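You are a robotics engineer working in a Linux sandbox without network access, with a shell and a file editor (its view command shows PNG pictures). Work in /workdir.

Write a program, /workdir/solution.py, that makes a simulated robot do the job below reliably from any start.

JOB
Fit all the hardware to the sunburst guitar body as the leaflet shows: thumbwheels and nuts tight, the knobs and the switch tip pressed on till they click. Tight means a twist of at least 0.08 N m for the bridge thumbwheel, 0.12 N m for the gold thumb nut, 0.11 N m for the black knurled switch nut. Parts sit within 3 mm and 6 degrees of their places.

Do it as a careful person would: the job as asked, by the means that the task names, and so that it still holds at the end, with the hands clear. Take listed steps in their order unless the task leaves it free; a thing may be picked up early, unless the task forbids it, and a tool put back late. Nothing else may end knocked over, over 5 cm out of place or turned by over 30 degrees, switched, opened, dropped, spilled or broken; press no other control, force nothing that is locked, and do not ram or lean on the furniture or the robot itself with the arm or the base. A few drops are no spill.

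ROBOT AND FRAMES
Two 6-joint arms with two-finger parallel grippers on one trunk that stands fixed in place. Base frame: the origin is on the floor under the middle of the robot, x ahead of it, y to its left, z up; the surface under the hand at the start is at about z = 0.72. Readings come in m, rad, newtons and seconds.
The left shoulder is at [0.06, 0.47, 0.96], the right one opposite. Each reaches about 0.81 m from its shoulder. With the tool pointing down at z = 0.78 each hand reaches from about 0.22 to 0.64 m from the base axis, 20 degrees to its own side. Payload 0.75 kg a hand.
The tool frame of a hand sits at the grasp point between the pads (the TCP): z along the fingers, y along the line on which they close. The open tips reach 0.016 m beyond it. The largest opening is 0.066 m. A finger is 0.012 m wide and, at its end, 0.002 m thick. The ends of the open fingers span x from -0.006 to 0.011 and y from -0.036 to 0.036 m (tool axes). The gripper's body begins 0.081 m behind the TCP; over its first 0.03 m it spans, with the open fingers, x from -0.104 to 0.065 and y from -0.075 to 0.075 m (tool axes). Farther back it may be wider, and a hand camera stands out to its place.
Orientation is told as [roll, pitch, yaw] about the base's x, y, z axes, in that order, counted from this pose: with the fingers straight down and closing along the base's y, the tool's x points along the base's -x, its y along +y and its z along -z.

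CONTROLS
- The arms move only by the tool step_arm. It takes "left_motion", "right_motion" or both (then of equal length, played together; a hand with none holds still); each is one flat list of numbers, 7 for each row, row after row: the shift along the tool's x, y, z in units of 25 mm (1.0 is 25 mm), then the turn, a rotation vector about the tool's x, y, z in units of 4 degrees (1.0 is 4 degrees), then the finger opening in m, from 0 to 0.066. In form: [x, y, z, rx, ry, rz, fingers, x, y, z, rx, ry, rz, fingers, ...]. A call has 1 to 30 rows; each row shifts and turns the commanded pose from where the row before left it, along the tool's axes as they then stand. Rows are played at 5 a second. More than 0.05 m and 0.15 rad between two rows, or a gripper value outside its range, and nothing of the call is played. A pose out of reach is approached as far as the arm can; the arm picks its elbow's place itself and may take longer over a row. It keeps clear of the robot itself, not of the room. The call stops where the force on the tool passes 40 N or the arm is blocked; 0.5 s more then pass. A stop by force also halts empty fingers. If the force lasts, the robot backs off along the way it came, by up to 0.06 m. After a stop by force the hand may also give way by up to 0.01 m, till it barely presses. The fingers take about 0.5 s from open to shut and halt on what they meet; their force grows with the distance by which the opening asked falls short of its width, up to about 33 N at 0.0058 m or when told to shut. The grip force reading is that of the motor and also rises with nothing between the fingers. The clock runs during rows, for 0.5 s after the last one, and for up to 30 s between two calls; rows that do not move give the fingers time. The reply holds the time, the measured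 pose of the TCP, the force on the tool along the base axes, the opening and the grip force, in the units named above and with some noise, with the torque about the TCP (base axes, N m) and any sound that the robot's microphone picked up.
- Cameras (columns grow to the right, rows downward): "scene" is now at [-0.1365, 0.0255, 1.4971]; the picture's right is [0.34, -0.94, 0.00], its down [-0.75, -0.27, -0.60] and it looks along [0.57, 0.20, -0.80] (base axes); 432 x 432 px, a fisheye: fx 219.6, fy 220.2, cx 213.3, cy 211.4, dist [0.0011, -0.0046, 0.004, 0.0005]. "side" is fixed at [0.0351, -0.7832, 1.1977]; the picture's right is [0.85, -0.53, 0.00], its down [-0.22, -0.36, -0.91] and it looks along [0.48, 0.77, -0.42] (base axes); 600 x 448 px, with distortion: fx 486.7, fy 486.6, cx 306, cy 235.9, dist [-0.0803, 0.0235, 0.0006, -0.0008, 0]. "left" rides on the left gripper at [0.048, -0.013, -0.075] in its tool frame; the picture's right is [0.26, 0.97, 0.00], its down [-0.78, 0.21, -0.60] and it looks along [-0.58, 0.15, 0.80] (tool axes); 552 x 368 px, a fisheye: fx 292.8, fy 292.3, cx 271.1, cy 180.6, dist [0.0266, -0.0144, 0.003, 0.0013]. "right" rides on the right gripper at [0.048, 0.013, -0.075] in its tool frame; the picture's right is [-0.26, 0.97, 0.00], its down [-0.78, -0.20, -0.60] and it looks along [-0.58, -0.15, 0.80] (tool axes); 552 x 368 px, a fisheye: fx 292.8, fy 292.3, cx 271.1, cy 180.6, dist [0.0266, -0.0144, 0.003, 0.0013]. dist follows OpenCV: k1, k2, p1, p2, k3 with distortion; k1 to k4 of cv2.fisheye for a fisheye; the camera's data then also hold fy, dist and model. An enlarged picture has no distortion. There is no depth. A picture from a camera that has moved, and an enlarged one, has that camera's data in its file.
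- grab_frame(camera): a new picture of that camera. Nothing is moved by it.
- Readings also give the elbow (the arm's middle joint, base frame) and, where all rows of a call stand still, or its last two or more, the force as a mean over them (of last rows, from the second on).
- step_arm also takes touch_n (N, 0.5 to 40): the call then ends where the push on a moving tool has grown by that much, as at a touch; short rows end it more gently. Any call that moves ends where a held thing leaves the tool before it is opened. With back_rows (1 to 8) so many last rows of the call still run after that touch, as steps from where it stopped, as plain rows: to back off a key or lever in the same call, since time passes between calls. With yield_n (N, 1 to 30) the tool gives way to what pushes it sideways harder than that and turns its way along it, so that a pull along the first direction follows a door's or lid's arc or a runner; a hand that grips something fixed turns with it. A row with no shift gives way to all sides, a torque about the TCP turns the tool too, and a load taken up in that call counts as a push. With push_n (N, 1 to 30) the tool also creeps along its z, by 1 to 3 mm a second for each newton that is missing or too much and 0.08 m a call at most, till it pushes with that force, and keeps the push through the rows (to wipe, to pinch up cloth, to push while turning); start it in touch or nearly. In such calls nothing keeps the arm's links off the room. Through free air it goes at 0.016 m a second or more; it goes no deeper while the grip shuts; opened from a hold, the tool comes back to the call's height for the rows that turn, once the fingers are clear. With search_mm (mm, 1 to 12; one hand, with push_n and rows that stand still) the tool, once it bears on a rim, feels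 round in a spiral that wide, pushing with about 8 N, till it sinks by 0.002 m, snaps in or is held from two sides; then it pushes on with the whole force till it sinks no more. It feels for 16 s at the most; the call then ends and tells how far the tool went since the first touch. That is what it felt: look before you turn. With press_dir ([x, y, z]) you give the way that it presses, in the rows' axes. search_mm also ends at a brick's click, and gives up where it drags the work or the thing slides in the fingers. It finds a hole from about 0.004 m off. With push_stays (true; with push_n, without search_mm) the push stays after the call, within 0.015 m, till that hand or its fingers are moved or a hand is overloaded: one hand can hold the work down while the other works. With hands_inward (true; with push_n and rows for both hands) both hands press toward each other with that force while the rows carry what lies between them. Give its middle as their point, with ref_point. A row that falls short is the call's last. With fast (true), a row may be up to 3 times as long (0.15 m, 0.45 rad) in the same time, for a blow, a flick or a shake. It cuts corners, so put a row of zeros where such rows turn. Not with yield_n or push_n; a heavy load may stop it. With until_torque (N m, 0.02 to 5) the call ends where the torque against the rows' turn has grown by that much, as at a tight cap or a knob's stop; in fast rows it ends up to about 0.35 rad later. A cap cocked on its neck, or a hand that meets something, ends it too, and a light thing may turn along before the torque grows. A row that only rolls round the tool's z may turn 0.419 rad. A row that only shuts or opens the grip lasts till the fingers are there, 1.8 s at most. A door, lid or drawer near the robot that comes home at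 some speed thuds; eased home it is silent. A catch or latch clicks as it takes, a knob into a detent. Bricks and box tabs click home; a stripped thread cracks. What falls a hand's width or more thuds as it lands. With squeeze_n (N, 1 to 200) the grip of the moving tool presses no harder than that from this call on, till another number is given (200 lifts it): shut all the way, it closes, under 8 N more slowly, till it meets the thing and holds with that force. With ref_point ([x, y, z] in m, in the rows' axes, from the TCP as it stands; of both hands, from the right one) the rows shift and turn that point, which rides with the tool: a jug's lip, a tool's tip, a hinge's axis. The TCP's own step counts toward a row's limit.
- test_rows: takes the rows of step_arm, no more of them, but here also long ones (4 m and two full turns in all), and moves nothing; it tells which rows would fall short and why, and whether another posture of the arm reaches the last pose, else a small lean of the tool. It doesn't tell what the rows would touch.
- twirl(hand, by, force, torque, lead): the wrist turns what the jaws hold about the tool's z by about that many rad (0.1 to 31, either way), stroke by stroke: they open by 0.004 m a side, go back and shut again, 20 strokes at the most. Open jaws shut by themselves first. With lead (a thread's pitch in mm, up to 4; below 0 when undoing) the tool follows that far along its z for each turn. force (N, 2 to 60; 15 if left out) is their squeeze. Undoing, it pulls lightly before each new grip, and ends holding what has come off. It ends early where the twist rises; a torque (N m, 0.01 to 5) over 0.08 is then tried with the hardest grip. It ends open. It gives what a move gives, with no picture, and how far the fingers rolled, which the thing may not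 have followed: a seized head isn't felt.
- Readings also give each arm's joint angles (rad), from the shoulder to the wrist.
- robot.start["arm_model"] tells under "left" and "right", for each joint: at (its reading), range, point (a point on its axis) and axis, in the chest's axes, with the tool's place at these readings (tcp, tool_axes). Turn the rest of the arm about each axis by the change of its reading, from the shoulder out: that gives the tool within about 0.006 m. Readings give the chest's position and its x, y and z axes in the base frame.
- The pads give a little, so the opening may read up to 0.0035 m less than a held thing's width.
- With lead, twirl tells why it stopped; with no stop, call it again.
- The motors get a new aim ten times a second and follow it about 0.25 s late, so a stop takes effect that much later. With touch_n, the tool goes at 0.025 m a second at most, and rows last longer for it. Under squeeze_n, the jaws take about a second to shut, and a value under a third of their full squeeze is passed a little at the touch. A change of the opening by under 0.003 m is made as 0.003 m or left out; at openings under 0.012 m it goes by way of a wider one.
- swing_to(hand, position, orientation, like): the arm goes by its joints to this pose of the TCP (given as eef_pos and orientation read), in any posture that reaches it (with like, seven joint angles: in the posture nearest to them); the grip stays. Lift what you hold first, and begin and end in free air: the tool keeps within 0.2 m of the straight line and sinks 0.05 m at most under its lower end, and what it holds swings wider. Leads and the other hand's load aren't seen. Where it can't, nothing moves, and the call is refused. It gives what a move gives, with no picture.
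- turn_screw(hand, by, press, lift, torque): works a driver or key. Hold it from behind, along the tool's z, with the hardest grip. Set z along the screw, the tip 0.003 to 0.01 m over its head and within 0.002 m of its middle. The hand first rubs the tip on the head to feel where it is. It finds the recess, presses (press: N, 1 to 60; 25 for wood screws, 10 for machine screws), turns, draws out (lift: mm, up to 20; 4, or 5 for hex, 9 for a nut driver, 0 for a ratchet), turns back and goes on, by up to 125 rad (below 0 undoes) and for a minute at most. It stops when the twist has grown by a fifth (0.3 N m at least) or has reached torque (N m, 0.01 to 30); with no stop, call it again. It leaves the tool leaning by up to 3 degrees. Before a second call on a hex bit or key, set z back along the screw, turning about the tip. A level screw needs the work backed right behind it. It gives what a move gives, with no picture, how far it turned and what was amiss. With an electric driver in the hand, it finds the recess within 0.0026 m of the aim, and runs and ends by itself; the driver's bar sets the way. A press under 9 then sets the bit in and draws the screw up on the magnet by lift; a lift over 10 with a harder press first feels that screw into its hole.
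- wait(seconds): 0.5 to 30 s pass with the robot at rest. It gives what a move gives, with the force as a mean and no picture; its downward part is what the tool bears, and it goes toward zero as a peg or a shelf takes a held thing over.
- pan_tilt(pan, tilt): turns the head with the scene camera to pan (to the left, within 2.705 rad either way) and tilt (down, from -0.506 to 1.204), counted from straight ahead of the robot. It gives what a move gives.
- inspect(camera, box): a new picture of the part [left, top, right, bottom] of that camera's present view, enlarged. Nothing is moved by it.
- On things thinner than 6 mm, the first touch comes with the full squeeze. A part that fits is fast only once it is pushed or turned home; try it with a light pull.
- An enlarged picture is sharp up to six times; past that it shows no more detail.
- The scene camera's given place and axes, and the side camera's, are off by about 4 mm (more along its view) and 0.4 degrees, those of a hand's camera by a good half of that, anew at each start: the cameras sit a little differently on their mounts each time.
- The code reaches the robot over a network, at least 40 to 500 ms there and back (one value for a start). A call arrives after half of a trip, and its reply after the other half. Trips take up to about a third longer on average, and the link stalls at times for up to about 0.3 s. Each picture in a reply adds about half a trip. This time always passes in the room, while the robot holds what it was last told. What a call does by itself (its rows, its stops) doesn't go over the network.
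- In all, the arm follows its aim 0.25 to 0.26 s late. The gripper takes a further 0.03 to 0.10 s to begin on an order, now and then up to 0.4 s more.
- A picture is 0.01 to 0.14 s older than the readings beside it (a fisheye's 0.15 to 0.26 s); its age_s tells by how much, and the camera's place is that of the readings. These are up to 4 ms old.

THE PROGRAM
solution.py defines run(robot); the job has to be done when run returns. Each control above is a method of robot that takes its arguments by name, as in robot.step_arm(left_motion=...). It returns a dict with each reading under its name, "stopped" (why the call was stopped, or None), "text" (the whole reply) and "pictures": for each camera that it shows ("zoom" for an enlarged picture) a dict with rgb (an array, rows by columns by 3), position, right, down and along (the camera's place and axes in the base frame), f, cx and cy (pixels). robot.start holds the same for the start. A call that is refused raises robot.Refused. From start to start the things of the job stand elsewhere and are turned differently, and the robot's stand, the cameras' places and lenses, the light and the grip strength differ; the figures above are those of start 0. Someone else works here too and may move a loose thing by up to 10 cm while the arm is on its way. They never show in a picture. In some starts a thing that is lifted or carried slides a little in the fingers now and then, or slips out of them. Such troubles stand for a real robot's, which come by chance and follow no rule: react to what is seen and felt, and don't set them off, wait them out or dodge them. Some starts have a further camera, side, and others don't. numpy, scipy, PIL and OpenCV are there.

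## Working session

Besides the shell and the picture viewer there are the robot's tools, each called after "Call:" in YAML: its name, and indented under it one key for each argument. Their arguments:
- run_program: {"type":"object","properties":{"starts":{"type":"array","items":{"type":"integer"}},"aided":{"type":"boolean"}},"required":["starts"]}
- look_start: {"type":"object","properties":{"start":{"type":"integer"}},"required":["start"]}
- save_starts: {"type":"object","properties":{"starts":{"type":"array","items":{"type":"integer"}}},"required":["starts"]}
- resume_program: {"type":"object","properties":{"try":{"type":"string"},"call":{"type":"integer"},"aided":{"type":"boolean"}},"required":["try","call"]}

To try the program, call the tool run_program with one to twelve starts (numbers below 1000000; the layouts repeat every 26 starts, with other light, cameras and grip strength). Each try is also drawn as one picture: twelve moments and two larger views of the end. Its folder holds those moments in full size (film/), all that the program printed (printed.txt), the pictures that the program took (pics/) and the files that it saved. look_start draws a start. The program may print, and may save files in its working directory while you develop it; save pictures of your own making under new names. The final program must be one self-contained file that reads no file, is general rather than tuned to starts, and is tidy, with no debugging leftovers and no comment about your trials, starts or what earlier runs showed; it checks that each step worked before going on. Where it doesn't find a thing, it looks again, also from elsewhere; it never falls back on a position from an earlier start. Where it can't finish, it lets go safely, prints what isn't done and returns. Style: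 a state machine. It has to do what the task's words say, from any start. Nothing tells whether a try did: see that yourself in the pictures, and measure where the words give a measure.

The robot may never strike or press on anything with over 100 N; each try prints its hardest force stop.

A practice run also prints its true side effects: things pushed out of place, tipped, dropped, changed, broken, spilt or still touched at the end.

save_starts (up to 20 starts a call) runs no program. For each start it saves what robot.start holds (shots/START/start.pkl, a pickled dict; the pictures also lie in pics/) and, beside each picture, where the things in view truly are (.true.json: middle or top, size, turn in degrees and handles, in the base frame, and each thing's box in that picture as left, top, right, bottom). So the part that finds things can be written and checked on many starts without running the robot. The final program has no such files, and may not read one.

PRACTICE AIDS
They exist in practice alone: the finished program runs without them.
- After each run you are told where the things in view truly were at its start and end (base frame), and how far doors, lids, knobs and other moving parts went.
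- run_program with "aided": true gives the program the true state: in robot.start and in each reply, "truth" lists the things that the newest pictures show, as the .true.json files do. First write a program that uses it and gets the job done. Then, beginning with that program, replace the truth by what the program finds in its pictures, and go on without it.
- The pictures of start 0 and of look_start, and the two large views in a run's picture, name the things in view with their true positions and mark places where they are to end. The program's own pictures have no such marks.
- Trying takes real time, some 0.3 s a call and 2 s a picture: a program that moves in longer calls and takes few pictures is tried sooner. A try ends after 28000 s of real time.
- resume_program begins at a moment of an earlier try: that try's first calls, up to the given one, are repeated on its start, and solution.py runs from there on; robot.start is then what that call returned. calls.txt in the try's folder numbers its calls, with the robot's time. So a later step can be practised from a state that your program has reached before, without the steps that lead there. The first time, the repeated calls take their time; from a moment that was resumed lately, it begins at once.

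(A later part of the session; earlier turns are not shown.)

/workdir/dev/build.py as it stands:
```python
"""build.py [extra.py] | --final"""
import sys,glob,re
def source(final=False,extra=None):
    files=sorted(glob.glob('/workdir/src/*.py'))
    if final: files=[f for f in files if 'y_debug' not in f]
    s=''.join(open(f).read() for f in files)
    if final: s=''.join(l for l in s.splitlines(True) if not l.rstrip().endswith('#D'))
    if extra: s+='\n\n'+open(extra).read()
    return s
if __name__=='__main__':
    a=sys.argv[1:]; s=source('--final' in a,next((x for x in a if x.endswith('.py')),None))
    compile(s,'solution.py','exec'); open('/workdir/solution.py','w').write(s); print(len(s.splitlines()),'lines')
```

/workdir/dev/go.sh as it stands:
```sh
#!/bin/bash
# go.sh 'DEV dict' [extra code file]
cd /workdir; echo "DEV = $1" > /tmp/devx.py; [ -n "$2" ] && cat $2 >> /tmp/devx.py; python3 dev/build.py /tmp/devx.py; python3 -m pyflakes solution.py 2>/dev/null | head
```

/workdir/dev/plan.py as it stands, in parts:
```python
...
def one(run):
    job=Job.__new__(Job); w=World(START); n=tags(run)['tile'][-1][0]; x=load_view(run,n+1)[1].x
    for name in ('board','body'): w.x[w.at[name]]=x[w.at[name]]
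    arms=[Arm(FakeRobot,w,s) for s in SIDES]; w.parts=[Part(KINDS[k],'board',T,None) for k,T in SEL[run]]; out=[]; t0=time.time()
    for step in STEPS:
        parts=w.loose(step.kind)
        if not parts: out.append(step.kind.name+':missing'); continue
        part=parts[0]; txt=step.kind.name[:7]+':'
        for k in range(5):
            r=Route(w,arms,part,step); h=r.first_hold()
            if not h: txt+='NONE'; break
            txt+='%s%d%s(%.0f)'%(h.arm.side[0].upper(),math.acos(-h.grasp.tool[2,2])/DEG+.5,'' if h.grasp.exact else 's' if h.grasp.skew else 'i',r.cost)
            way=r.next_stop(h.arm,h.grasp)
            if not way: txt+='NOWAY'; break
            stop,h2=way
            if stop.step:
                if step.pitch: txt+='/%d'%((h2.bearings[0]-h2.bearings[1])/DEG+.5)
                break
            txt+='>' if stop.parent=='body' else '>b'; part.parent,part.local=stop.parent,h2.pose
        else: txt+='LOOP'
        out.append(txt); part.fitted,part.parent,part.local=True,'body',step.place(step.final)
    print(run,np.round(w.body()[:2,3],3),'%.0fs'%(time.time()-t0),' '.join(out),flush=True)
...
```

```bash
cd /workdir && cat src/d_models.py | sed -n 1,297p | cut -c1-170 | head -300
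```

```text
# ---------------------------------------------------------------- models (mm)

WOOD, FELT, LACQUER, DARK, CREAM, GOLD, STEEL, AMBER, WHITE, COPPER = range(10)
COLOURS = {WOOD: ((0.33, 0.78, 0.05), (0.2, 0.3, 0.5)), FELT: ((0.05, 0.05, -0.2), (0.2, 0.3, 0.5)),
           LACQUER: ((1.25, 0.8, -0.1), (0.45, 0.7, 0.5)), DARK: ((0.15, 0.3, -0.23), (0.15, 0.27, 0.17)),
           CREAM: ((0.11, 0.47, 0.18), (0.11, 0.17, 0.11)), GOLD: ((0.55, 1.55, -0.1), (0.25, 0.42, 0.25)),
           STEEL: ((0.16, 0.36, 0.0), (0.15, 0.28, 0.3)), AMBER: ((0.66, 1.45, -0.03), (0.17, 0.33, 0.15)),
           WHITE: ((0.06, 0.21, 0.21), (0.11, 0.17, 0.11)), COPPER: ((0.62, 0.77, -0.19), (0.17, 0.22, 0.14))}
WOOD_RGB = np.array([198.0, 145.0, 87.0])


def colour_likeness(f, colour):
    mean, width = COLOURS[colour]
    off = (f - np.float32(mean)) / np.float32(width)
    return np.exp(-0.5 * dot(off, off)) - 0.3


BOARD_HALF, MAT_HALF, BOARD_THICK, MAT_THICK = (175, 450), (165, 235), 9, 2
NEAR_EDGE, TABLE_HALF, LEAFLET_FOOT = 0.2, 0.225, 0.205
BODY_TOP, BODY_OFFSET, PEG_HEIGHT = 44.7, (0, 6), 8
BODY_OUTLINE = np.array([
    (-59.7, 222.6), (-77.0, 218.1), (-94.1, 212.6), (-110.1, 204.3), (-125.2, 194.2), (-138.5, 181.7),
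    (-149.7, 167.3), (-157.8, 150.9), (-163.1, 133.5), (-165.0, 115.5), (-163.9, 97.1), (-160.3, 78.9),
    (-154.0, 61.4), (-146.8, 44.1), (-138.2, 27.6), (-129.6, 11.7), (-120.6, -4.6), (-110.0, -19.4),
    (-105.7, -37.5), (-111.1, -55.5), (-117.4, -72.9), (-120.2, -91.4), (-126.9, -108.5), (-135.3, -125.5),
    (-134.5, -144.5), (-130.6, -163.3), (-119.0, -178.4), (-103.1, -189.3), (-81.6, -186.4), (-69.4, -169.2),
    (-61.8, -151.3), (-55.2, -136.4), (-43.7, -128.7), (-28.5, -141.0), (-9.4, -146.0), (9.0, -145.3),
    (27.0, -145.8), (45.1, -143.0), (59.7, -150.3), (69.7, -166.8), (75.2, -184.5), (79.4, -201.9),
    (83.9, -219.5), (90.0, -235.3), (110.5, -245.8), (127.5, -230.2), (135.6, -211.6), (139.6, -192.9),
    (140.9, -174.1), (140.0, -155.3), (137.1, -136.9), (132.0, -119.1), (125.4, -101.8), (119.0, -84.7),
    (113.4, -67.1), (110.6, -49.2), (112.7, -32.0), (117.9, -15.5), (125.4, 0.5), (133.9, 16.6),
    (142.5, 33.0), (150.5, 50.0), (157.5, 67.6), (162.6, 86.0), (165.6, 104.9), (166.1, 124.1),
    (163.8, 143.0), (156.8, 161.9), (140.4, 170.0), (124.7, 165.6), (106.0, 161.7), (86.3, 164.8),
    (69.9, 174.6), (55.9, 186.8), (42.6, 199.2), (28.2, 211.1), (11.9, 219.9), (-5.7, 224.1),
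    (-23.8, 225.7), (-41.9, 224.7)])
CAVITIES = ((0, 46.1, 35.5, 19.45), (0, 0, 33.3, 8.1), (0, -46.1, 35.5, 19.45), (0, -106.4, 25, 30))
CAVITY_DEPTH = 14
JACK_HOLE = (-88.7, 186.3)
POSTS = ((-37.1, 102.0), (37.1, 102.0))
STUDS = ((-41.1, 149.2), (41.1, 149.2))
POTS = ((-88.1, 48.0), (-92.3, 118.8), (-133.5, 75.3), (-131.7, 145.9))
SWITCH = (86.2, -90.9)
ROUND = box_core(0, 0)


def hull_core(points):
    hull = cv2.approxPolyDP(cv2.convexHull(np.float32(points)), 3.0, True)[:, 0].astype(float)
    return hull if cv2.contourArea(np.float32(hull), True) > 0 else hull[::-1]


def depth_in_body(points):
    return np.array([cv2.pointPolygonTest(np.float32(BODY_OUTLINE), (float(x), float(y)), True) for x, y in points])


def board_shape():
    """The work board with its mat; the origin is the middle of the board's top."""
    shape = Shape(step=6.0)
    shape.mark(box_core(*BOARD_HALF), 0, 0, contrast=(0, 0.3, 1))
    shape.mark(box_core(*MAT_HALF), 0, MAT_THICK, contrast=(0, -0.3, -1))
    shape.edges[:, 14:] *= -1
    shape.solid(box_core(*BOARD_HALF), 0, -BOARD_THICK, 0)
    grid = np.mgrid[-160:161:32, -430:431:22].reshape(2, -1).T.astype(float)
    for colour, where in ((WOOD, abs(grid[:, 1]) > MAT_HALF[1] + 8), (FELT, abs(grid[:, 1]) < MAT_HALF[1] - 8)):
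        shape.paint(np.c_[grid[where], np.full(where.sum(), 2)], UP, 32 * 22, colour)
    return shape


def body_shape():
    """The bare guitar body; the origin is the middle of the narrow cavity, on the top."""
    shape = Shape(step=2.5)
    ring = BODY_OUTLINE
    for _ in range(2):
        middle = (9 * (ring + np.roll(ring, -1, 0)) - np.roll(ring, 1, 0) - np.roll(ring, -2, 0)) / 16
        ring = np.stack([ring, middle], 1).reshape(-1, 2)
    along = np.roll(ring, -1, 0) - np.roll(ring, 1, 0)
    shape.rim(np.c_[ring, unit(along)[:, ::-1] * (1, -1), np.linalg.norm(along, axis=1) / 2], 0, 1, 6.0,
              contrast=(-0.3, 0, 1))
    for x, y, half_x, half_y in CAVITIES:
        shape.mark(box_core(half_x, half_y, (x, y)), 0, 0, contrast=(1, 0.3, 0))
    shape.circle(7.25, 0, JACK_HOLE, contrast=(0.5, 0.3, 1))
    grid = np.mgrid[-160:161:20, -240:221:20].reshape(2, -1).T.astype(float)
    grid = grid[(depth_in_body(grid) > 22) & ((abs(grid[:, 0]) > 40) | (grid[:, 1] > 70))]
    shape.paint(np.c_[grid, np.zeros(len(grid))], UP, 400, LACQUER)
    return shape


def body_solids():
    shape = Shape()
    for spans in (((0, 17), (72, 80)), ((56, 73), (16, 17)), ((16, 38), (54, 57)), ((37, 55),)):
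        shape.solid(hull_core(np.vstack([BODY_OUTLINE[a:b] for a, b in spans])), 0, MAT_THICK - BODY_TOP, -0.5)
    return shape.solids


@functools.lru_cache(maxsize=None)
def body_relief(margin):
    """Heights of the body on a grid of 1 mm with the origin at (300, 300), grown sideways by a margin."""
    relief = np.full((600, 600), -2 * BODY_TOP, np.float32)
    cv2.fillPoly(relief, [np.int32(BODY_OUTLINE + 300.5)], 0)
    for x, y, half_x, half_y in CAVITIES:
        cv2.fillPoly(relief, [np.int32(box_core(half_x, half_y, (x, y)) + 300.5)], -CAVITY_DEPTH)
    return cv2.dilate(relief, np.ones((2 * margin + 1,) * 2, np.uint8)) * MM


def fittings_shape():
    """What stands on the bare body: posts, studs, pot shafts and the switch."""
    shape = Shape(step=1.0)
    for at in POSTS:
        shape.cylinder(4.5, 0, 1.8, at=at)
        shape.cylinder(2.5, 1.8, 8.1, at=at, foot=False)
        shape.cylinder(2.0, 8.1, 21.1, at=at, chamfer=0.8, foot=False)
    for at in STUDS:
        shape.cylinder(6.95, 0, 2.7, at=at)
        shape.cylinder(3.0, 2.7, 22.1, at=at, chamfer=1.0, foot=False)
    for at in POTS:
        shape.prism(polygon_core(6.6, 6, at), 0, 0, 1.4)
        shape.cylinder(3.0, 1.4, 13.2, at=at, chamfer=0.7, foot=False)
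    shape.cylinder(5.5, 0, 9.1, at=SWITCH, chamfer=1.0)
    shape.cylinder(2.0, 9.1, 23.1, at=SWITCH, chamfer=0.8, foot=False)
    return shape


def ring_nut_shape(radius, height, bore, side, top):
    shape = Shape(0.8)
    shape.cylinder(radius, 0, height, side, top, hole=(ROUND, bore), mirror=side is None)
    shape.circle(bore, height)
    return shape


def cap_nut_shape():
    shape = Shape(0.8)
    shape.cylinder(7.87, 0, 9, GOLD)
    shape.cylinder(7.4, 9, 10.2, GOLD, GOLD, foot=False)
    shape.circle(3.3, 0, facing=-1)
    return shape


def tip_shape():
    shape = Shape(0.7)
    shape.cylinder(5, 0, 17, CREAM, CREAM, rounding=4.7)
    return shape


def knob_shape(colour):
    shape = Shape(1.0)
    shape.cylinder(11.9, 0, 15.2, colour, colour, rounding=2.9, hole=(ROUND, 6))
    shape.circle(6, 15.3)
    shape.paint_level(ROUND, 6, 15.3, GOLD)
    shape.paint_level(ROUND, 11.9, 0, colour, facing=-1)
    return shape


def jack_shape():
    shape = Shape(1.0)
    shape.cylinder(7, 0, 18, STEEL)
    shape.cylinder(11, 18, 20, None, STEEL)
    shape.cylinder(7.5, 20, 28, STEEL, STEEL, foot=False)
    shape.circle(3.1, 28.2)
    return shape


def bridge_shape():
    shape = Shape(1.4)
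    shape.block(45, 7, 5.2, 0.9, 10.2, None, STEEL, chamfer=0.8, mirror=True)
    for end in (-1, 1):
        shape.circle(2.4, 10.2, (end * 37, 0))
    for i in range(6):
        shape.block(3.8, 2.35, 0.5, 10.2, 14, GOLD, GOLD, ((i - 2.5) * 10.4, 0), rounding=0.5, foot=False)
    return shape


def tailpiece_shape():
    shape = Shape(1.6)
    shape.block(52, 9.5, 7.2, 2, 12, GOLD, GOLD, chamfer=2)
    for end in (-1, 1):
        shape.circle(3.4, 12, (end * 41, 0))
    return shape


def ring_shape():
    shape = Shape(1.6)
    shape.block(44.3, 23.4, 0.6, 0, 8.3, CREAM, CREAM, rounding=0.5, hole=(box_core(35.9, 19.8), 0))
    shape.mark(box_core(34.4, 18.3), 1.5, 8.3)
    shape.solids = []
    for side in (-1, 1):
        shape.solid(box_core(44.3, 1.8, (0, side * 21.6)), 0, 0, 8.3)
        shape.solid(box_core(4.2, 23.4, (side * 40.1, 0)), 0, 0, 8.3)
        for end in (-1, 1):
            shape.circle(1.7, 8.6, (end * 40.1, side * 18))
    return shape


def twin_shape(colour):
    shape = Shape(1.8)
    shape.block(34.7, 18.3, 0.6, 0, 12.3, rounding=0.8, mirror=True)
    for side in (-1, 1):
        shape.block(35, 9.5, 9.2, 12.3, 26.7, colour, colour, (0, side * 9.5), chamfer=0.6)
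        for i in range(6):
            shape.circle(2.3, 27, ((i - 2.5) * 10, side * 9.5))
    return shape


def coil_shape():
    shape = Shape(1.5)
    shape.block(33, 7.8, 0.4, 0, 1.5, rounding=0.3)
    shape.block(32, 7.6, 7.3, 1.5, 24.2, COPPER)
    shape.block(33, 7.8, 0.4, 24.2, 26, None, DARK, rounding=0.3)
    for i in range(6):
        shape.circle(2.25, 26.4, ((i - 2.5) * 10, 0))
    return shape


def cover_shape():
    shape = Shape(1.5)
    shape.block(35.8, 10.65, 3.3, 0, 13.7, WHITE, WHITE, rounding=0.4)
    return shape


# Sections of a finger: z, then its extent in x, and in y from the tip's inner face.
FINGER = ((16.0, -1.8, 8.2, -0.07, 1.6), (-24.0, -16.0, 16.0, 3.9, 19.7), (-42.0, -23.0, 30.0, 5.7, 27.0))


@functools.lru_cache(maxsize=80)
def fingers_shape(gap):
    """Both fingers in the tool's axes, their tips a gap apart."""
    shape = Shape(step=1.0)
    for side in (1, -1):
        tip, root, base = ((np.array([(low, inner, z), (high, inner, z), (high, outer, z), (low, outer, z)])
                            + (0, gap / 2, 0)) * (1, side, 1) for z, low, high, inner, outer in FINGER)
        for near, far in ((tip, root), (root, base), (base, base - (0, 0, 39))):
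            normals = unit(np.cross(np.roll(near, -1, 0) - near, near - far)) * side
            shape.solids.append(np.vstack([np.c_[normals, dot(normals, near)], (0, 0, 1, near[0, 2]),
                                           (0, 0, -1, -far[0, 2])]) * (1, 1, 1, MM))
            for i in range(4 if near is tip else 0):
                shape.line(tip[i], root[i], normals[i - 1], normals[i], contrast=(0, 0, 1))
                shape.line(tip[i], tip[(i + 1) % 4], normals[i], UP, contrast=(0, 0, 1))
    return shape


class Kind:
    """A kind of part: its size, where the fingers take it, and the leans (degrees) in which it can lie."""

    def __init__(self, name, shape, half_x, half_y, height, grip_low, grip_width=None, leans=()):
        self.name, self.shape, self.leans = name, shape, np.array((0, *leans)) * DEG
        self.round = half_x == half_y
        self.half, self.height = np.array([half_x, half_y]) * MM, height * MM
        self.grip_low, self.grip_width = grip_low * MM, (grip_width or 2 * half_y) * MM
        self.middle = np.array([0, 0, self.height / 2])
        self.radius = math.hypot(half_x, height / 2) * MM
        bounds = Shape()
        bounds.solid(*((ROUND, half_x + 0.1) if self.round else (box_core(half_x, half_y), 0)), 0, height)
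        self.hull = bounds.solids[0]
        rim = polygon_core(half_x, 12) if self.round else box_core(half_x, half_y)
        self.corners = np.vstack([np.c_[rim, np.full(len(rim), z)] for z in (0, height)]) * MM
        edges = shape.edges[::2]
        a, b, rounded = edges[:, 6:9], edges[:, 9:12], edges[:, 12:13]
        skin = [edges[:, :3] + rounded * out for out in (a, b, unit(a + b))]
        self.skin = np.unique(np.vstack([*skin, np.zeros(3)]).round(4), axis=0)
        self.colour = np.bincount(shape.patches[:, 7].astype(int), shape.patches[:, 6]).argmax()

    def visible(self, cov):
        """A covariance of the part's pose without the spin, if that does not show."""
        keep = np.r_[np.ones(5), not self.round]
        return cov * np.outer(keep, keep)

    def unusual(self, leaning):
        """A handicap for a lean: the slenderer a part, the likelier it lies on its side."""
        odds = 0.12 * math.log(1.3 * self.half[0] * 2 / self.height)
        return max(0.0, odds if leaning > 0.8 else 0.05 if leaning > 0.2 else -3 * odds)


KINDS = {kind.name: kind for kind in (
    Kind("pickup ring", ring_shape(), 44.3, 23.4, 8.3, 1.8),
    Kind("cream pickup", twin_shape(CREAM), 35, 19, 26.7, 19.5),
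    Kind("black pickup", twin_shape(DARK), 35, 19, 26.7, 19.5),
    Kind("tailpiece", tailpiece_shape(), 52, 9.5, 12, 2.5),
    Kind("coil cover", cover_shape(), 35.8, 10.65, 13.7, 4),
    Kind("copper coil", coil_shape(), 33, 7.8, 26, 18),
    Kind("bridge", bridge_shape(), 45, 7, 14, 2),
    Kind("washer", ring_nut_shape(17, 1.6, 5.9, CREAM, CREAM), 17, 17, 1.6, 0.3),
    Kind("black knob", knob_shape(DARK), 11.9, 11.9, 15.2, 3, leans=(90, 180)),
    Kind("amber knob", knob_shape(AMBER), 11.9, 11.9, 15.2, 3, leans=(90, 180)),
    Kind("jack", jack_shape(), 11, 11, 28, 21.2, 15, leans=(77.5, 180)),
    Kind("thumb nut", cap_nut_shape(), 7.9, 7.9, 12, 2, leans=(90, 180)),
    Kind("switch nut", ring_nut_shape(8.15, 6, 5.8, DARK, DARK), 8.15, 8.15, 6, 1.3, leans=(90,)),
    Kind("thumbwheel", ring_nut_shape(9.05, 6.1, 2.8, None, STEEL), 9.05, 9.05, 6.1, 1.3, leans=(90,)),
    Kind("switch tip", tip_shape(), 5, 5, 17, 3, leans=(90,)))}
COUNTS = {name: 1 + (name in ("pickup ring", "black knob", "amber knob", "thumb nut", "thumbwheel")) for name in KINDS}


class Part:
    """A piece of hardware. Its pose is kept in the frame of what bears it: board, body or a hand."""

    def __init__(self, kind, parent, local, find):
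        self.kind, self.parent, self.local, self.find = kind, parent, local, find
        self.fitted, self.quality = False, 0.0
```

```bash
cd /workdir && sed -i "s/'' if h.grasp.exact else 's' if h.grasp.skew else 'i'/'s' if h.skew else '' if h.grasp.exact else 'i'/" dev/plan.py && cat dev/lib.py | head -40 && dev/go.sh '{}' && (time python3 dev/plan.py) 2>&1 | cut -c1-520
```

```text
import sys,os; sys.path.insert(0,'/workdir/dev')
os.environ['OPENBLAS_NUM_THREADS']='1'
import build
open('/tmp/sol_dev.py','w').write(build.source()); exec(compile(build.source(),'/tmp/sol_dev.py','exec'))
import glob
from PIL import Image
_log[0]=sys.stdout
START=pickle.load(open('/workdir/shots/0/start.pkl','rb'))
def sheet(ims,out='/tmp/m1.png',cols=3,w=None):
    if w: ims=[cv2.resize(i,(w,i.shape[0]*w//i.shape[1]),interpolation=cv2.INTER_AREA) for i in ims]
    H=max(i.shape[0] for i in ims); W=max(i.shape[1] for i in ims); M=np.zeros((H*((len(ims)+cols-1)//cols),W*cols,3),np.uint8)
    for k,i in enumerate(ims): M[k//cols*H:k//cols*H+i.shape[0],k%cols*W:k%cols*W+i.shape[1]]=i
    Image.fromarray(M).save(out)
def load_view(run,n,world=None):
    d,x,cov,mount,balance,parts,tag=pickle.load(open(f'/workdir/runs/{run}/v/{n:04d}.pkl','rb'))
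    w=world or World(START); w.x,w.cov,w.mount=x,cov,mount
    v=View.__new__(View); v.__dict__.update(d); v.rgb=cv2.imdecode(d['png'],1); del v.png; v.maps={}; v.tag=tag
    v.smooth=cv2.GaussianBlur(v.rgb.astype(np.float32),(0,0),.8)
    if 'Part' in globals():
        w.parts=[]
        for p in parts:
            q=Part.__new__(Part); q.__dict__.update(p); q.kind=KINDS[p['kind']]; w.parts.append(q)
        w.joints=d.get('all_joints',{}); w.tracked=w.parts[d['tracked']] if d.get('tracked') is not None else None
    return v,w
def tags(run):
    out={}
    for l in open(f'/workdir/runs/{run}/log.txt'):
        if l.startswith('TAG'):
            a=l.replace('[',' ').replace(']',' ').split(); out.setdefault(a[2],[]).append((int(a[1]),np.array(a[3:6],float)*MM))
    return out
def crop(v,w,p,r,size=330,gamma=.75):
    c=carry(inv(w.eye(v)),p); u=v.project(c); k=size/2/(r/c[2]*v.focus[0]); M=np.array([[k,0,size/2-k*u[0]],[0,k,size/2-k*u[1]]])
    return (255*(cv2.warpAffine(v.rgb,M,(size,size),flags=cv2.INTER_CUBIC)/255.)**gamma).astype(np.uint8),M
2516 lines
017_start1 [0.478 0.08 ] 9s thumbwh:R0(5)>L8(2)/282 thumbwh:R8(5)>L8(2)/282 tailpie:R8(4)>L8(0) bridge:R22s(8)>L0(0) thumb n:R8(7)>L8(3)/282 thumb n:R8(7)>L8(3)/282 black p:L0(0) copper :L8(1) cream p:L15(2) pickup :L0(0) pickup :L15(3) coil co:L8(1) amber k:R8(4)>L8(0) amber k:R28(5)>L0(0) black k:R0(4)>L8(1) black k:R8(4)>L8(0) jack:R8(4)>L8(0) washer:R28(6) switch :R40(15)/84 switch :R45(11)
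017_start0 [0.478 0.026] 12s thumbwh:R8(5)>L0(2)/288 thumbwh:R8(6)>L8(2)/288 tailpie:R8(4)>L8(0) bridge:R8(4)>L8(0) thumb n:R8(7)>L0(3)/282 thumb n:R8(7)>L0(3)/282 black p:L8(0) copper :L15(3) cream p:L22(6) pickup :L8(1) pickup :L22(6) coil co:L20(3) amber k:R22(3) amber k:R35(5)>L0(0) black k:R22(2) black k:R8(4)>L0(0) jack:R8(4)>L8(0) washer:R22(4) switch :R28(10)/102 switch :R45(11)
017_start10 [0.422 0.075] 10s thumbwh:R0(5)>L0(2)/288 thumbwh:R0(5)>L0(2)/288 tailpie:R0(3)>L0(0) bridge:R0(3)>L0(0) thumb n:R0(6)>L0(3)/282 thumb n:R10(7)>L0(3)/282 black p:L0(0) copper :L0(0) cream p:L8(0) pickup :L0(0) pickup :L8(1) coil co:L20(3) amber k:R22(4) amber knob:missing black k:R28(4) black k:R0(3)>L0(0) jack:R0(3)>L0(0) washer:R22(3) switch :R28(10)/114 switch :R45(11)
017_start12 [ 0.522 -0.028] 19s thumbwh:R0(7)>L15(3)/192 thumbwh:R8(10)>L22(6)/90 tailpie:R8(6)>L15(1) bridge:R15(7)>L22(3) thumb n:R8(7)>L8(4)/282 thumb n:R8(11)>L22(8)/132 black p:L22(6) copper :L15(9)>R22(5) cream p:L15(7)>R15(2) pickup :L22(6) pickup :L20(8)>R15(2) coil co:L15(10)>R22(6) amber k:R15(3) amber knob:missing black k:R15(1) black k:R46(10) jack:R40(9)>L15(2) washer:R22(4) switch :R28(11)/90 switch :R45(11)
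017_start13 [ 0.473 -0.023] 15s thumbwh:R0(5)>L8(2)/282 thumbwh:R10(7)>L15(4)/156 tailpie:R0(4)>L8(0) bridge:R0(4)>L8(0) thumb n:R0(6)>L8(3)/282 thumb n:R0(7)>L8(4)/264 black p:L15(2) copper :L8(6)>R15(2) cream p:L8(4)>R8(1) pickup :L15(3) pickup :L15(5)>R8(1) coil co:L20(6) amber k:R8(1) amber k:R22(4) black k:R8(1) black k:R28(4) jack:R40(8)>L8(0) washer:R15(1) switch :R15(7)/120 switch :R45(12)
017_start3 [0.52 0.13] 8s thumbwh:R15(6)>L8(2)/282 thumbwh:R8(5)>L8(2)/282 tailpie:R15(5)>L8(1) bridge:R22(5)>L0(1) thumb n:R8(7)>L8(3)/282 thumb n:R8(7)>L8(3)/282 black p:L0(0) copper coil:missing cream p:L8(2) pickup :L0(1) pickup :L15(1) coil co:L8(1) amber k:R8(4)>L8(0) amber k:R8(4)>L8(0) black k:R8(4)>L8(0) black k:R8(4)>L8(0) jack:R8(4)>L8(1) washer:R8(10)>L34(7) switch :R8(20)>L40(17)/66 switch :R55(14)
017_start2 [ 0.42  -0.077] 16s thumbwh:R8(3)/162 thumbwh:R22(7)/102 tailpie:R0(4)>L8(1) bridge:R15(3) thumb n:R0(6)>L0(3)/282 thumb n:R0(7)>L0(4)/282 black p:L20(4) copper :L0(3)>R0(0) cream p:L15(5)>R0(0) pickup :L15(4) pickup :L15(5)>R0(0) coil co:L8(4)>R0(0) amber k:R20(2) amber k:R8(1) black k:R0(0) black k:R8(1) jack:R22(3) washer:R0(0) switch :R0(3)/282 switch :R55(11)>bR0(0)
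017_start6 [0.524 0.076] 8s thumbwh:R8(6)>L15(3)/282 thumbwh:R8(7)>L15(3)/192 tailpie:R15(5)>L8(1) bridge:R15(5)>L8(1) thumb n:R8(7)>L15(4)/288 thumb n:R8(8)>L8(4)/282 black p:L8(0) copper :L8(3) cream p:L22(4) pickup :L8(1) pickup :L22(5) coil co:L15(2) amber k:R8(5)>L8(1) amber k:R8(5)>L8(1) black k:R8(5)>L8(1) black knob:missing jack:R8(5)>L15(1) washer:R40(10) switch :R46(21)/54 switch :R45(12)
017_start4 [ 0.574 -0.069] 24s thumbwh:R15(12)>L28(7)/96 thumbwh:R22(19)>L40(14)/54 tailpie:R15(10)>L28(5) bridge:R8(13)>L34(9) thumb n:R15(13)>L22(8)/132 thumb n:R15(20)>L34(16)/72 black p:L40(19)>R35(10) copper :L28(12)>R28(5) cream pickup:missing pickup :L34(19)>R35(10) pickup :L40s(14)>R22(3) coil co:L28(13)>R22(6) amber k:R15(2) amber k:R28(4) black k:R15(2) black k:R48(11) jack:R15(10)>L34(6) washer:R28(6) switch :R34(14)/78 switch :R45(11)
017_start7 [ 0.427 -0.03 ] 14s thumbwh:R0(5)>L0(2)/282 thumbwh:R10(5)>L0(2)/282 tailpie:R0(3)>L0(0) bridge:R0(3)>L0(0) thumb n:R10(6)>L0(3)/282 thumb n:R0(6)>L0(3)/282 black p:L8(1) copper :L20(4) cream p:L0(4)>R0(0) pickup :L8(1) pickup :L8(4)>R0(0) coil co:L20(4) amber k:R8(1) amber knob:missing black k:R8(1) black k:R22(3) jack:R0(3)>L8(0) washer:R8(1) switch :R0(3)/282 switch :R61(13)>bR8(0)
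017_start9 [ 0.572 -0.022] 16s thumbwh:R15(9)>L22(5)/132 thumbwh:R28(16)>L34(10)/78 tailpie:R22(11)>L28(5) bridge:R22(10)>L28(5) thumb n:R15(10)>L15(6)/180 thumb n:R15(16)>L28(12)/90 black p:L34(9) copper coil:missing cream p:L28s(16)>R28(5) pickup :L34(9) pickup :L28(14)>R28(5) coil co:L28(18)>R35(10) amber k:R22(4) amber k:R15(6)>L15(2) black k:R22(3) black k:R15(6)>L15(2) jack:R15(7)>L22(3) washer:R34(8) switch :R40(18)/60 switch :R90i(16)>bR48(11)
017_start8 [ 0.529 -0.027] 18s thumbwh:R10(7)>L15(3)/180 thumbwh:R8(10)>L22(7)/84 tailpie:R20(8)>L15(1) bridge:R8(6)>L22(3) thumb n:R8(8)>L8(4)/282 thumb n:R8(12)>L22(9)/126 black p:L22(6) copper :L15(10)>R28(6) cream p:L15(7)>R15(2) pickup :L22(6) pickup :L22(8)>R15(3) coil co:L15(11)>R22(7) amber k:R22(2) amber k:R8(4)>L15(1) black k:R15(2) black k:R8(4)>L15(1) jack:R8(5)>L15(2) washer:R22(4) switch :R34(12)/102 switch :R45(11)

real	1m26.042s
user	2m50.156s
sys	0m0.158s
```

```bash
cd /workdir && grep -a -n -B14 "MISHAP.*body is not seen" runs/019_start28/log.txt | cut -c1-200 | sed 's/  */ /g' | tail -32; grep -a -n -B8 "MISHAP.*not seen in the f" runs/019_start29/log.txt | cut -c1-200 | sed 's/  */ /g' | tail -20; cat dev/v.py
```

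```text
484-STATE CARRY switch tip tries 1 real 1446 cpu 43.1 pic 94
485-picture 95 right 1373 
486- update 95 doubt 11.4 board 0.88/570 by [-0.1 -0.3 -0.4] [-0. 0. -0.]
487- update 95 doubt 16 part 0.95/184 by [ 2.4 0.2 -0.6] [-0.5 0.6 0. ]
488-STATUS xyz [ -24.8 -166.7 -8. ] axis [ 28.1 -49.9] yaw -60 q 0.79
489-HELD 8.6 [-1.6 0.1 -0.9 6.3 19. 6.3] 0.79
490-WAY goal 6.41 0 [ 86.2 -90.9 14. ]
491-STATE INSERT switch tip tries 1 real 1448 cpu 43.3 pic 95
492-R t 419 rows 34 miss [-1.9 -1.7 -1.3 -5.6 -0.9 2.5] F [-8.4 -2.4 1.1] Mz -0.07 gap 8.6 grip 33 
493-R t 420 rows 34 miss [-1.4 -1.4 -1.3 -6.9 -0.9 1.4] F [-6.3 -1.2 0.6] Mz 0.00 gap 8.6 grip 33.1 
494-R t 421 rows 2 miss [-1.7 -0.3 0.2 -4.2 6.5 -0. ] F [-8.1 -3.4 2.4] Mz 0.12 gap 8.6 grip 33.2 
495-picture 96 right 293 
496- update 96 doubt 2.7 body 0.34/814 board 0.75/166 by [-0. 0.3 0.4] [-0. -0. 0.]
497-BODY not found
498:MISHAP INSERT the body is not seen
1130-STATUS xyz [-0.7 2.6 25.1] axis [12.8 7. ] yaw 30.4 q 0.446
1131-R t 781 rows 26 touch [-4.7 7.5 27.6 36.5 26.8 32.7] F [4. 7.8 9.4] Mz -0.34 gap 8.8 grip 25.2 
1132-picture 200 right 558 
1133- update 200 doubt 13.3 fit 0.67/368 body 0.00/198 by [0.5 0.3 1.6] [ 0.1 -0.1 -0. ]
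1134- update 200 doubt 13.3 fit 0.67/368 by [0.5 0.3 1.6] [ 0.1 -0.1 -0. ]
1135- update 200 doubt 0 part 0.00/0 by [ 0. -0. 0.] [0. 0. 0.]
1136- update 200 doubt 0 part 0.00/0 by [ 0. -0. 0.] [0. 0. 0.]
1137- update 200 doubt 0 part 0.00/0 by [ 0. -0. 0.] [0. 0. 0.]
1138:MISHAP INSERT the part is not seen in the fingers
import sys,cv2,glob,numpy as np,pickle
run=sys.argv[1]; ims=[]
raw=len(sys.argv)>3
for n in sys.argv[2].split(','):
    if raw:
        d=pickle.load(open('/workdir/runs/%s/v/%04d.pkl'%(run,int(n)),'rb'))[0]; im=cv2.imdecode(d['png'],1)[...,::-1]
        im=np.ascontiguousarray((255*(im/255.)**.75).astype(np.uint8)); cv2.putText(im,n,(3,14),0,.5,(0,255,255),1)
    else:
        im=cv2.imread(glob.glob('/workdir/runs/%s/o/%04d_*'%(run,int(n)))[0])
    s=500/max(im.shape[:2]); im=cv2.resize(im,None,fx=s,fy=s,interpolation=cv2.INTER_AREA if s<1 else cv2.INTER_CUBIC)
    c=np.zeros((500,500,3),np.uint8); c[:im.shape[0],:im.shape[1]]=im; ims.append(c)
k=min(3,len(ims))
while len(ims)%k: ims.append(np.zeros((500,500,3),np.uint8))
cv2.imwrite('/tmp/m1.png',np.vstack([np.hstack(ims[i:i+k]) for i in range(0,len(ims),k)]))
```

```bash
cd /workdir && python3 dev/v.py 019_start28 96,98,100 && cp /tmp/m1.png /tmp/m2.png && python3 dev/v.py 019_start29 91,119,150 ; grep -a "update" runs/019_start28/log.txt | sed -n '/update 96 /,$p' | grep -a body | cut -c1-110 | head -12
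```

```text
  update 96 doubt 2.7 body 0.34/814 board 0.75/166 by [-0.   0.3  0.4] [-0. -0.  0.]
  update 97 doubt 4.3 body 0.37/795 board 0.73/127 by [-1.4  0.2 -0.5] [-0.1  0.1 -0.5]
  update 98 doubt 2.08 body 0.34/383 by [ 0.  0. -0.] [-0.  0.  0.]
  update 99 doubt 1.82 body 0.34/383 by [ 0.  0. -0.] [-0.  0.  0.]
  update 100 doubt 2.98 board 0.65/472 body 0.64/230 by [-0.4  0.8  0.4] [0.  0.  0.1]
  update 101 doubt 4.36 body 0.00/157 by [ 0. -0.  0.] [0. 0. 0.]
  update 102 doubt 8.44 body 0.00/168 by [0. 0. 0.] [ 0. -0.  0.]
  update 103 doubt 11.3 body 0.00/133 fit 0.46/124 by [0.3 1.8 1.3] [ 0.2 -0.2  0.1]
  update 104 doubt 8.17 body 0.00/177 by [ 0. -0.  0.] [0. 0. 0.]
  update 105 doubt 9.08 body 0.00/175 by [ 0. -0.  0.] [0. 0. 0.]
  update 106 doubt 0 body 0.00/132 by [0. 0. 0.] [0. 0. 0.]
  update 107 doubt 11.2 body 0.00/175 by [ 0. -0.  0.] [0. 0. 0.]
```

View /tmp/m2.png

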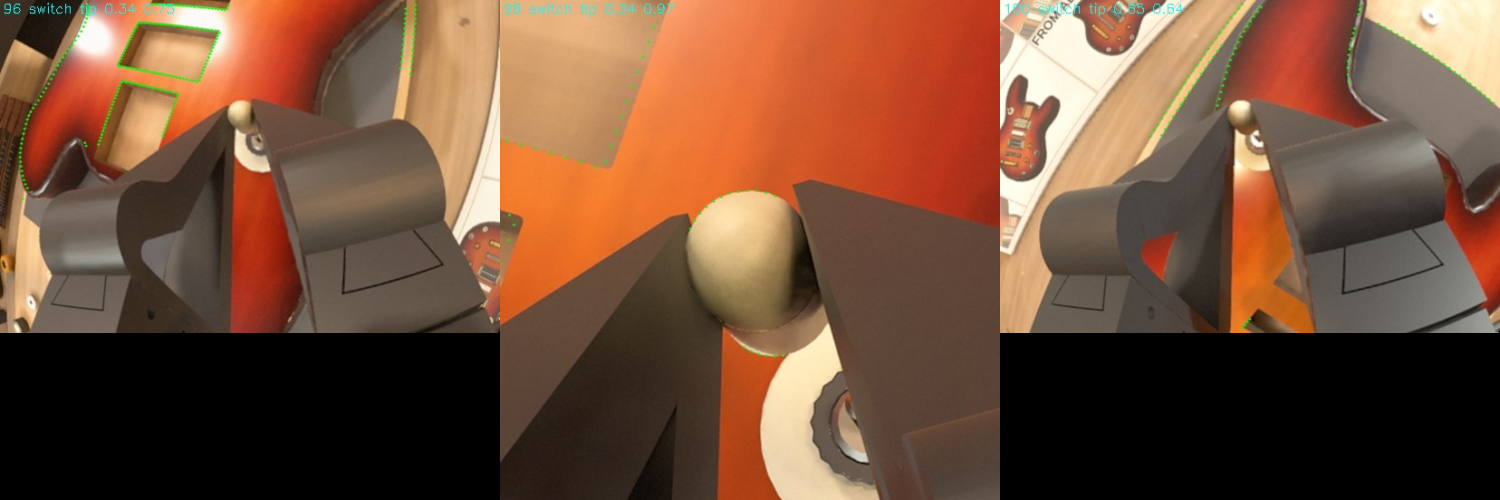

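View /tmp/m1.png

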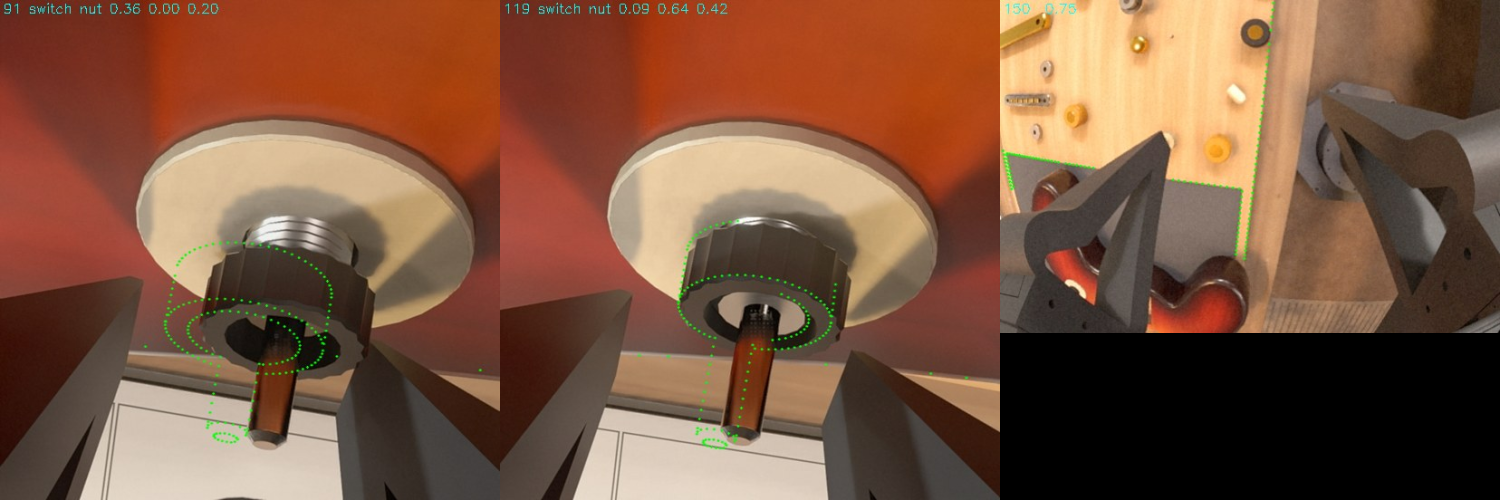

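```bash
cd /workdir && python3 dev/v.py 019_start29 88,90,116,118,120,122 ; grep -a "update\|^STROKE\|^STATE" runs/019_start29/log.txt | sed -n '/update 8[2-9] /,/update 124 /p' | sed 's/  */ /g' | cut -c1-130 | head -90
```

```text
 update 82 doubt 6.67 body 0.71/284 fit 0.59/74 by [-1.4 2.4 -0.2] [0.4 0.1 0.1]
 update 83 doubt 1.64 fit 0.75/273 body 0.65/181 by [ 0.1 0. -0.1] [-0. -0. 0.]
 update 83 doubt 15.2 part 0.64/926 by [-0.5 -0.1 0.1] [-0.1 0. -0. ]
STROKE turned 66.2 stiff False z 7.33 [-0.2 -0.1] idle 0 q 0.688
STROKE turned 66.5 stiff False z 7.14 [-0.2 -0.1] idle 1.36 q 0.688
 update 84 doubt 7.92 body 0.69/267 fit 0.48/77 by [-1.4 2.2 0.2] [0.3 0.1 0.1]
 update 85 doubt 1.83 fit 0.80/276 body 0.74/143 by [ 0.1 0. -0.3] [-0. -0. -0.]
 update 85 doubt 15.6 part 0.65/879 by [-0.6 -0.1 0.1] [ 0. -0.2 -0. ]
STROKE turned 66.1 stiff True z 6.93 [-0.3 -0.1] idle 0 q 0.679
STROKE turned 48.1 stiff False z 6.79 [-0.3 -0.1] idle 1.04 q 0.679
 update 86 doubt 7.91 body 0.62/282 fit 0.33/80 by [-2.9 0.1 -0.1] [ 0.4 0.1 -0. ]
 update 86 doubt 7.91 body 0.60/277 by [-2.8 -0.7 -0.4] [ 0.3 0.1 -0.1]
 update 87 doubt 6.68 fit 0.34/276 body 0.00/107 by [ 0.1 -0.9 -0.5] [-0. -0. -0.1]
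 update 87 doubt 6.68 fit 0.34/276 by [ 0.1 -0.9 -0.5] [-0. -0. -0.1]
 update 87 doubt 14.9 part 0.18/922 by [-0. 0.8 0.1] [ 0.1 -1. 0. ]
STROKE turned 66.5 stiff True z 6.59 [0. 0.] idle 2.4 q 0.149
 update 88 doubt 7.02 body 0.50/290 fit 0.25/130 by [-5.1 -0.4 -1.1] [ 0.4 0.3 -0.3]
 update 88 doubt 7.02 body 0.52/295 by [-5.1 -1.8 -1.2] [ 0.4 0.3 -0.3]
 update 89 doubt 5.14 fit 0.35/292 body 0.03/182 by [ 0. 1.1 -0. ] [-0. 0. 0.]
 update 89 doubt 5.14 fit 0.38/292 by [ 0. 1.1 -0.1] [-0. -0. 0.]
 update 89 doubt 14.5 part 0.17/915 by [0. 1. 0.4] [-0.1 0.4 0. ]
STROKE turned 48.8 stiff True z 6.46 [-0. -0.] idle 0 q 0.193
 update 90 doubt 7.88 body 0.52/269 fit 0.24/101 by [-3.6 -0.5 0.6] [ 0.2 0.1 -0.1]
 update 90 doubt 7.88 body 0.56/265 by [-3.5 -2. 0.3] [ 0.2 0.1 -0.3]
 update 91 doubt 5.97 fit 0.36/280 body 0.00/109 by [ 0.2 0.9 -0.4] [-0. 0. -0.]
 update 91 doubt 5.97 fit 0.36/280 by [ 0.2 0.9 -0.4] [-0. 0. -0.]
 update 91 doubt 15.3 part 0.20/931 by [-0.1 0.8 -0.3] [ 0.5 0.1 -0. ]
STROKE turned 48.8 stiff True z 6.32 [0. 0.] idle 1.05 q 0.167
 update 92 doubt 7.91 body 0.59/279 fit 0.27/107 by [-3.9 -1.5 -0.7] [ 0.3 0.2 -0.3]
 update 92 doubt 7.91 body 0.61/269 by [-3.9 -1.8 -0.7] [ 0.3 0.1 -0.3]
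 update 93 doubt 6.66 fit 0.34/296 body 0.00/107 by [-0. 0.2 0.3] [0. 0. 0.1]
 update 93 doubt 6.66 fit 0.34/296 by [-0. 0.2 0.3] [0. 0. 0.1]
 update 93 doubt 15 part 0.21/923 by [-0.5 0.9 0.1] [-0.1 -0.6 -0. ]
STROKE turned 48.8 stiff True z 6.19 [-0. -0.] idle 2.1 q 0.221
 update 94 doubt 6.85 body 0.61/282 fit 0.28/86 by [-2.3 -1. 0.3] [ 0.2 0. -0.1]
 update 94 doubt 6.85 body 0.64/275 by [-2.4 -0.3 0.6] [0.2 0.1 0. ]
 update 95 doubt 6.38 fit 0.33/299 body 0.33/148 by [ 0.1 -1.2 -0.3] [-0. -0.1 -0.1]
 update 95 doubt 15.1 part 0.22/921 by [-0.1 0.2 -0.6] [-1.1 0.8 -0. ]
STROKE turned 48.8 stiff True z 6.05 [0. 0.] idle 0 q 0.206
 update 96 doubt 7.89 body 0.66/266 fit 0.30/85 by [-2.2 0.1 0.4] [ 0.3 0. -0.1]
 update 96 doubt 7.89 body 0.62/277 by [-2.2 -0.2 0.4] [ 0.3 0. -0.1]
 update 97 doubt 6.22 fit 0.34/298 body 0.00/71 by [ 0.1 -1.2 -0.6] [-0. -0.1 -0.1]
 update 97 doubt 6.22 fit 0.34/298 by [ 0.1 -1.2 -0.6] [-0. -0.1 -0.1]
 update 97 doubt 15.1 part 0.23/924 by [-0.2 0.7 -0. ] [-1.9 -0.1 -0. ]
STROKE turned 48.8 stiff True z 5.92 [0. 0.] idle 1.05 q 0.229
 update 98 doubt 8.25 body 0.63/264 fit 0.27/86 by [-2.7 0.5 -0.4] [ 0.4 0.1 -0.2]
 update 98 doubt 8.25 body 0.61/266 by [-2.6 -0.4 -0.4] [ 0.3 0.1 -0.2]
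 update 99 doubt 6.39 fit 0.34/300 body 0.00/71 by [ 0.1 -0.7 -0.5] [-0. -0. -0.1]
 update 99 doubt 6.39 fit 0.34/300 by [ 0.1 -0.7 -0.5] [-0. -0. -0.1]
 update 99 doubt 15.2 part 0.21/931 by [-0.5 0.8 -0. ] [-1.6 0.1 -0. ]
STROKE turned 48.8 stiff True z 5.78 [0. 0.] idle 2.1 q 0.205
 update 100 doubt 7.85 body 0.63/267 fit 0.25/100 by [-3.7 -0.5 -0.6] [ 0.4 0.1 -0.3]
 update 100 doubt 7.85 body 0.59/274 by [-3.6 -1.2 -0.8] [ 0.4 0.1 -0.3]
 update 101 doubt 6.42 fit 0.32/318 body 0.00/71 by [-0.1 0.8 0.5] [0. 0. 0.1]
 update 101 doubt 0 body 0.00/108 by [-0. 0. -0.] [0. 0. 0.]
 update 101 doubt 16.2 part 0.20/913 by [-0.2 1.9 0.2] [ 0.1 -0.3 0.1]
STROKE turned 48.9 stiff True z 5.65 [-0. -0.] idle 0 q 0.234
 update 102 doubt 8.02 body 0.59/264 fit 0.29/86 by [-2.5 -0.4 -0.2] [ 0.3 0. -0.3]
 update 102 doubt 8.02 body 0.59/264 by [-2.5 -0.3 0. ] [ 0.4 0. -0.2]
 update 103 doubt 6.79 fit 0.33/299 body 0.00/71 by [ 0. -0.3 -0.6] [-0. -0. -0.2]
 update 103 doubt 6.79 fit 0.33/299 by [ 0. -0.3 -0.6] [-0. -0. -0.2]
 update 103 doubt 15.1 part 0.22/920 by [ 0.3 0.1 -0.1] [-1.8 0.8 0. ]
STROKE turned 48.4 stiff True z 5.51 [0. 0.] idle 1.04 q 0.2
STROKE turned 48.7 stiff False z 5.38 [0. 0.] idle 2.09 q 0.2
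 update 104 doubt 7.94 body 0.58/255 fit 0.25/107 by [-4. -0. -0.4] [ 0.4 0.2 -0.2]
 update 104 doubt 7.94 body 0.57/269 by [-3.9 -1. -0.5] [ 0.4 0.1 -0.3]
 update 105 doubt 6.57 fit 0.31/315 body 0.00/108 by [-0. 1. 0.1] [0. 0. 0.]
 update 105 doubt 4.82 body 0.22/145 by [ 0. -0. -0.] [-0. 0. -0.]
 update 105 doubt 16 part 0.21/902 by [ 0.2 1.3 -1.3] [-0.8 2. 0.1]
STROKE turned 66.7 stiff True z 5.19 [-0. -0.] idle 0 q 0.269
 update 106 doubt 8.2 body 0.60/251 fit 0.26/92 by [-3.6 0.2 -0.6] [ 0.4 0.1 -0.3]
 update 106 doubt 8.2 body 0.57/248 by [-3.2 -1.7 -1. ] [ 0.3 0.1 -0.5]
 update 107 doubt 8.41 fit 0.56/481 by [0.1 5.9 0.7] [0. 0.1 0.4]
 update 107 doubt 15.6 part 0.64/874 by [-1.4 -0.2 0.2] [-0.5 -0.2 -0.2]
STROKE turned 48.3 stiff True z 5.09 [-0.9 -0.2] idle 1.04 q 0.759
 update 108 doubt 7.72 body 0.62/282 fit 0.29/118 by [-4. -1.2 -0. ] [ 0.4 0.1 -0.5]
 update 108 doubt 7.72 body 0.63/283 by [-4.1 -1.3 0.2] [ 0.4 0.1 -0.4]
 update 109 doubt 5.28 fit 0.29/316 body 0.79/178 by [0. 0.2 0.1] [-0. 0. 0.]
 update 109 doubt 3.8 body 0.77/178 by [0. 0.1 0.1] [ 0. -0. 0.]
 update 109 doubt 15.4 part 0.18/873 by [ 0.6 0.3 -2.6] [-1. 0.7 0.1]
STROKE turned 48.5 stiff True z 4.92 [0.1 0. ] idle 2.09 q 0.245
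 update 110 doubt 8.09 body 0.63/272 fit 0.24/115 by [-4. -0.7 -0.3] [ 0.3 0.1 -0.3]
 update 110 doubt 8.09 body 0.60/274 by [-4. -1.6 -0.5] [ 0.3 0.1 -0.3]
 update 111 doubt 6.62 fit 0.32/318 body 0.00/108 by [-0.1 0.7 0.2] [-0. 0. 0.]
 update 111 doubt 0 body 0.00/108 by [-0. 0. -0.] [0. 0. 0.]
 update 111 doubt 16.2 part 0.22/855 by [-0.3 2.9 -0.8] [0.8 0.6 0. ]
STROKE turned 48.8 stiff True z 4.79 [-0. -0.] idle 0 q 0.292
 update 112 doubt 7.11 body 0.68/272 fit 0.31/92 by [-2.9 0.6 0.2] [ 0.4 0. -0.4]
 update 112 doubt 7.11 body 0.66/276 by [-2.9 -0.7 0.1] [ 0.4 0. -0.4]
 update 113 doubt 6.36 fit 0.33/315 body 0.61/179 by [ 0.1 -0.4 0. ] [-0. -0. 0.]
```

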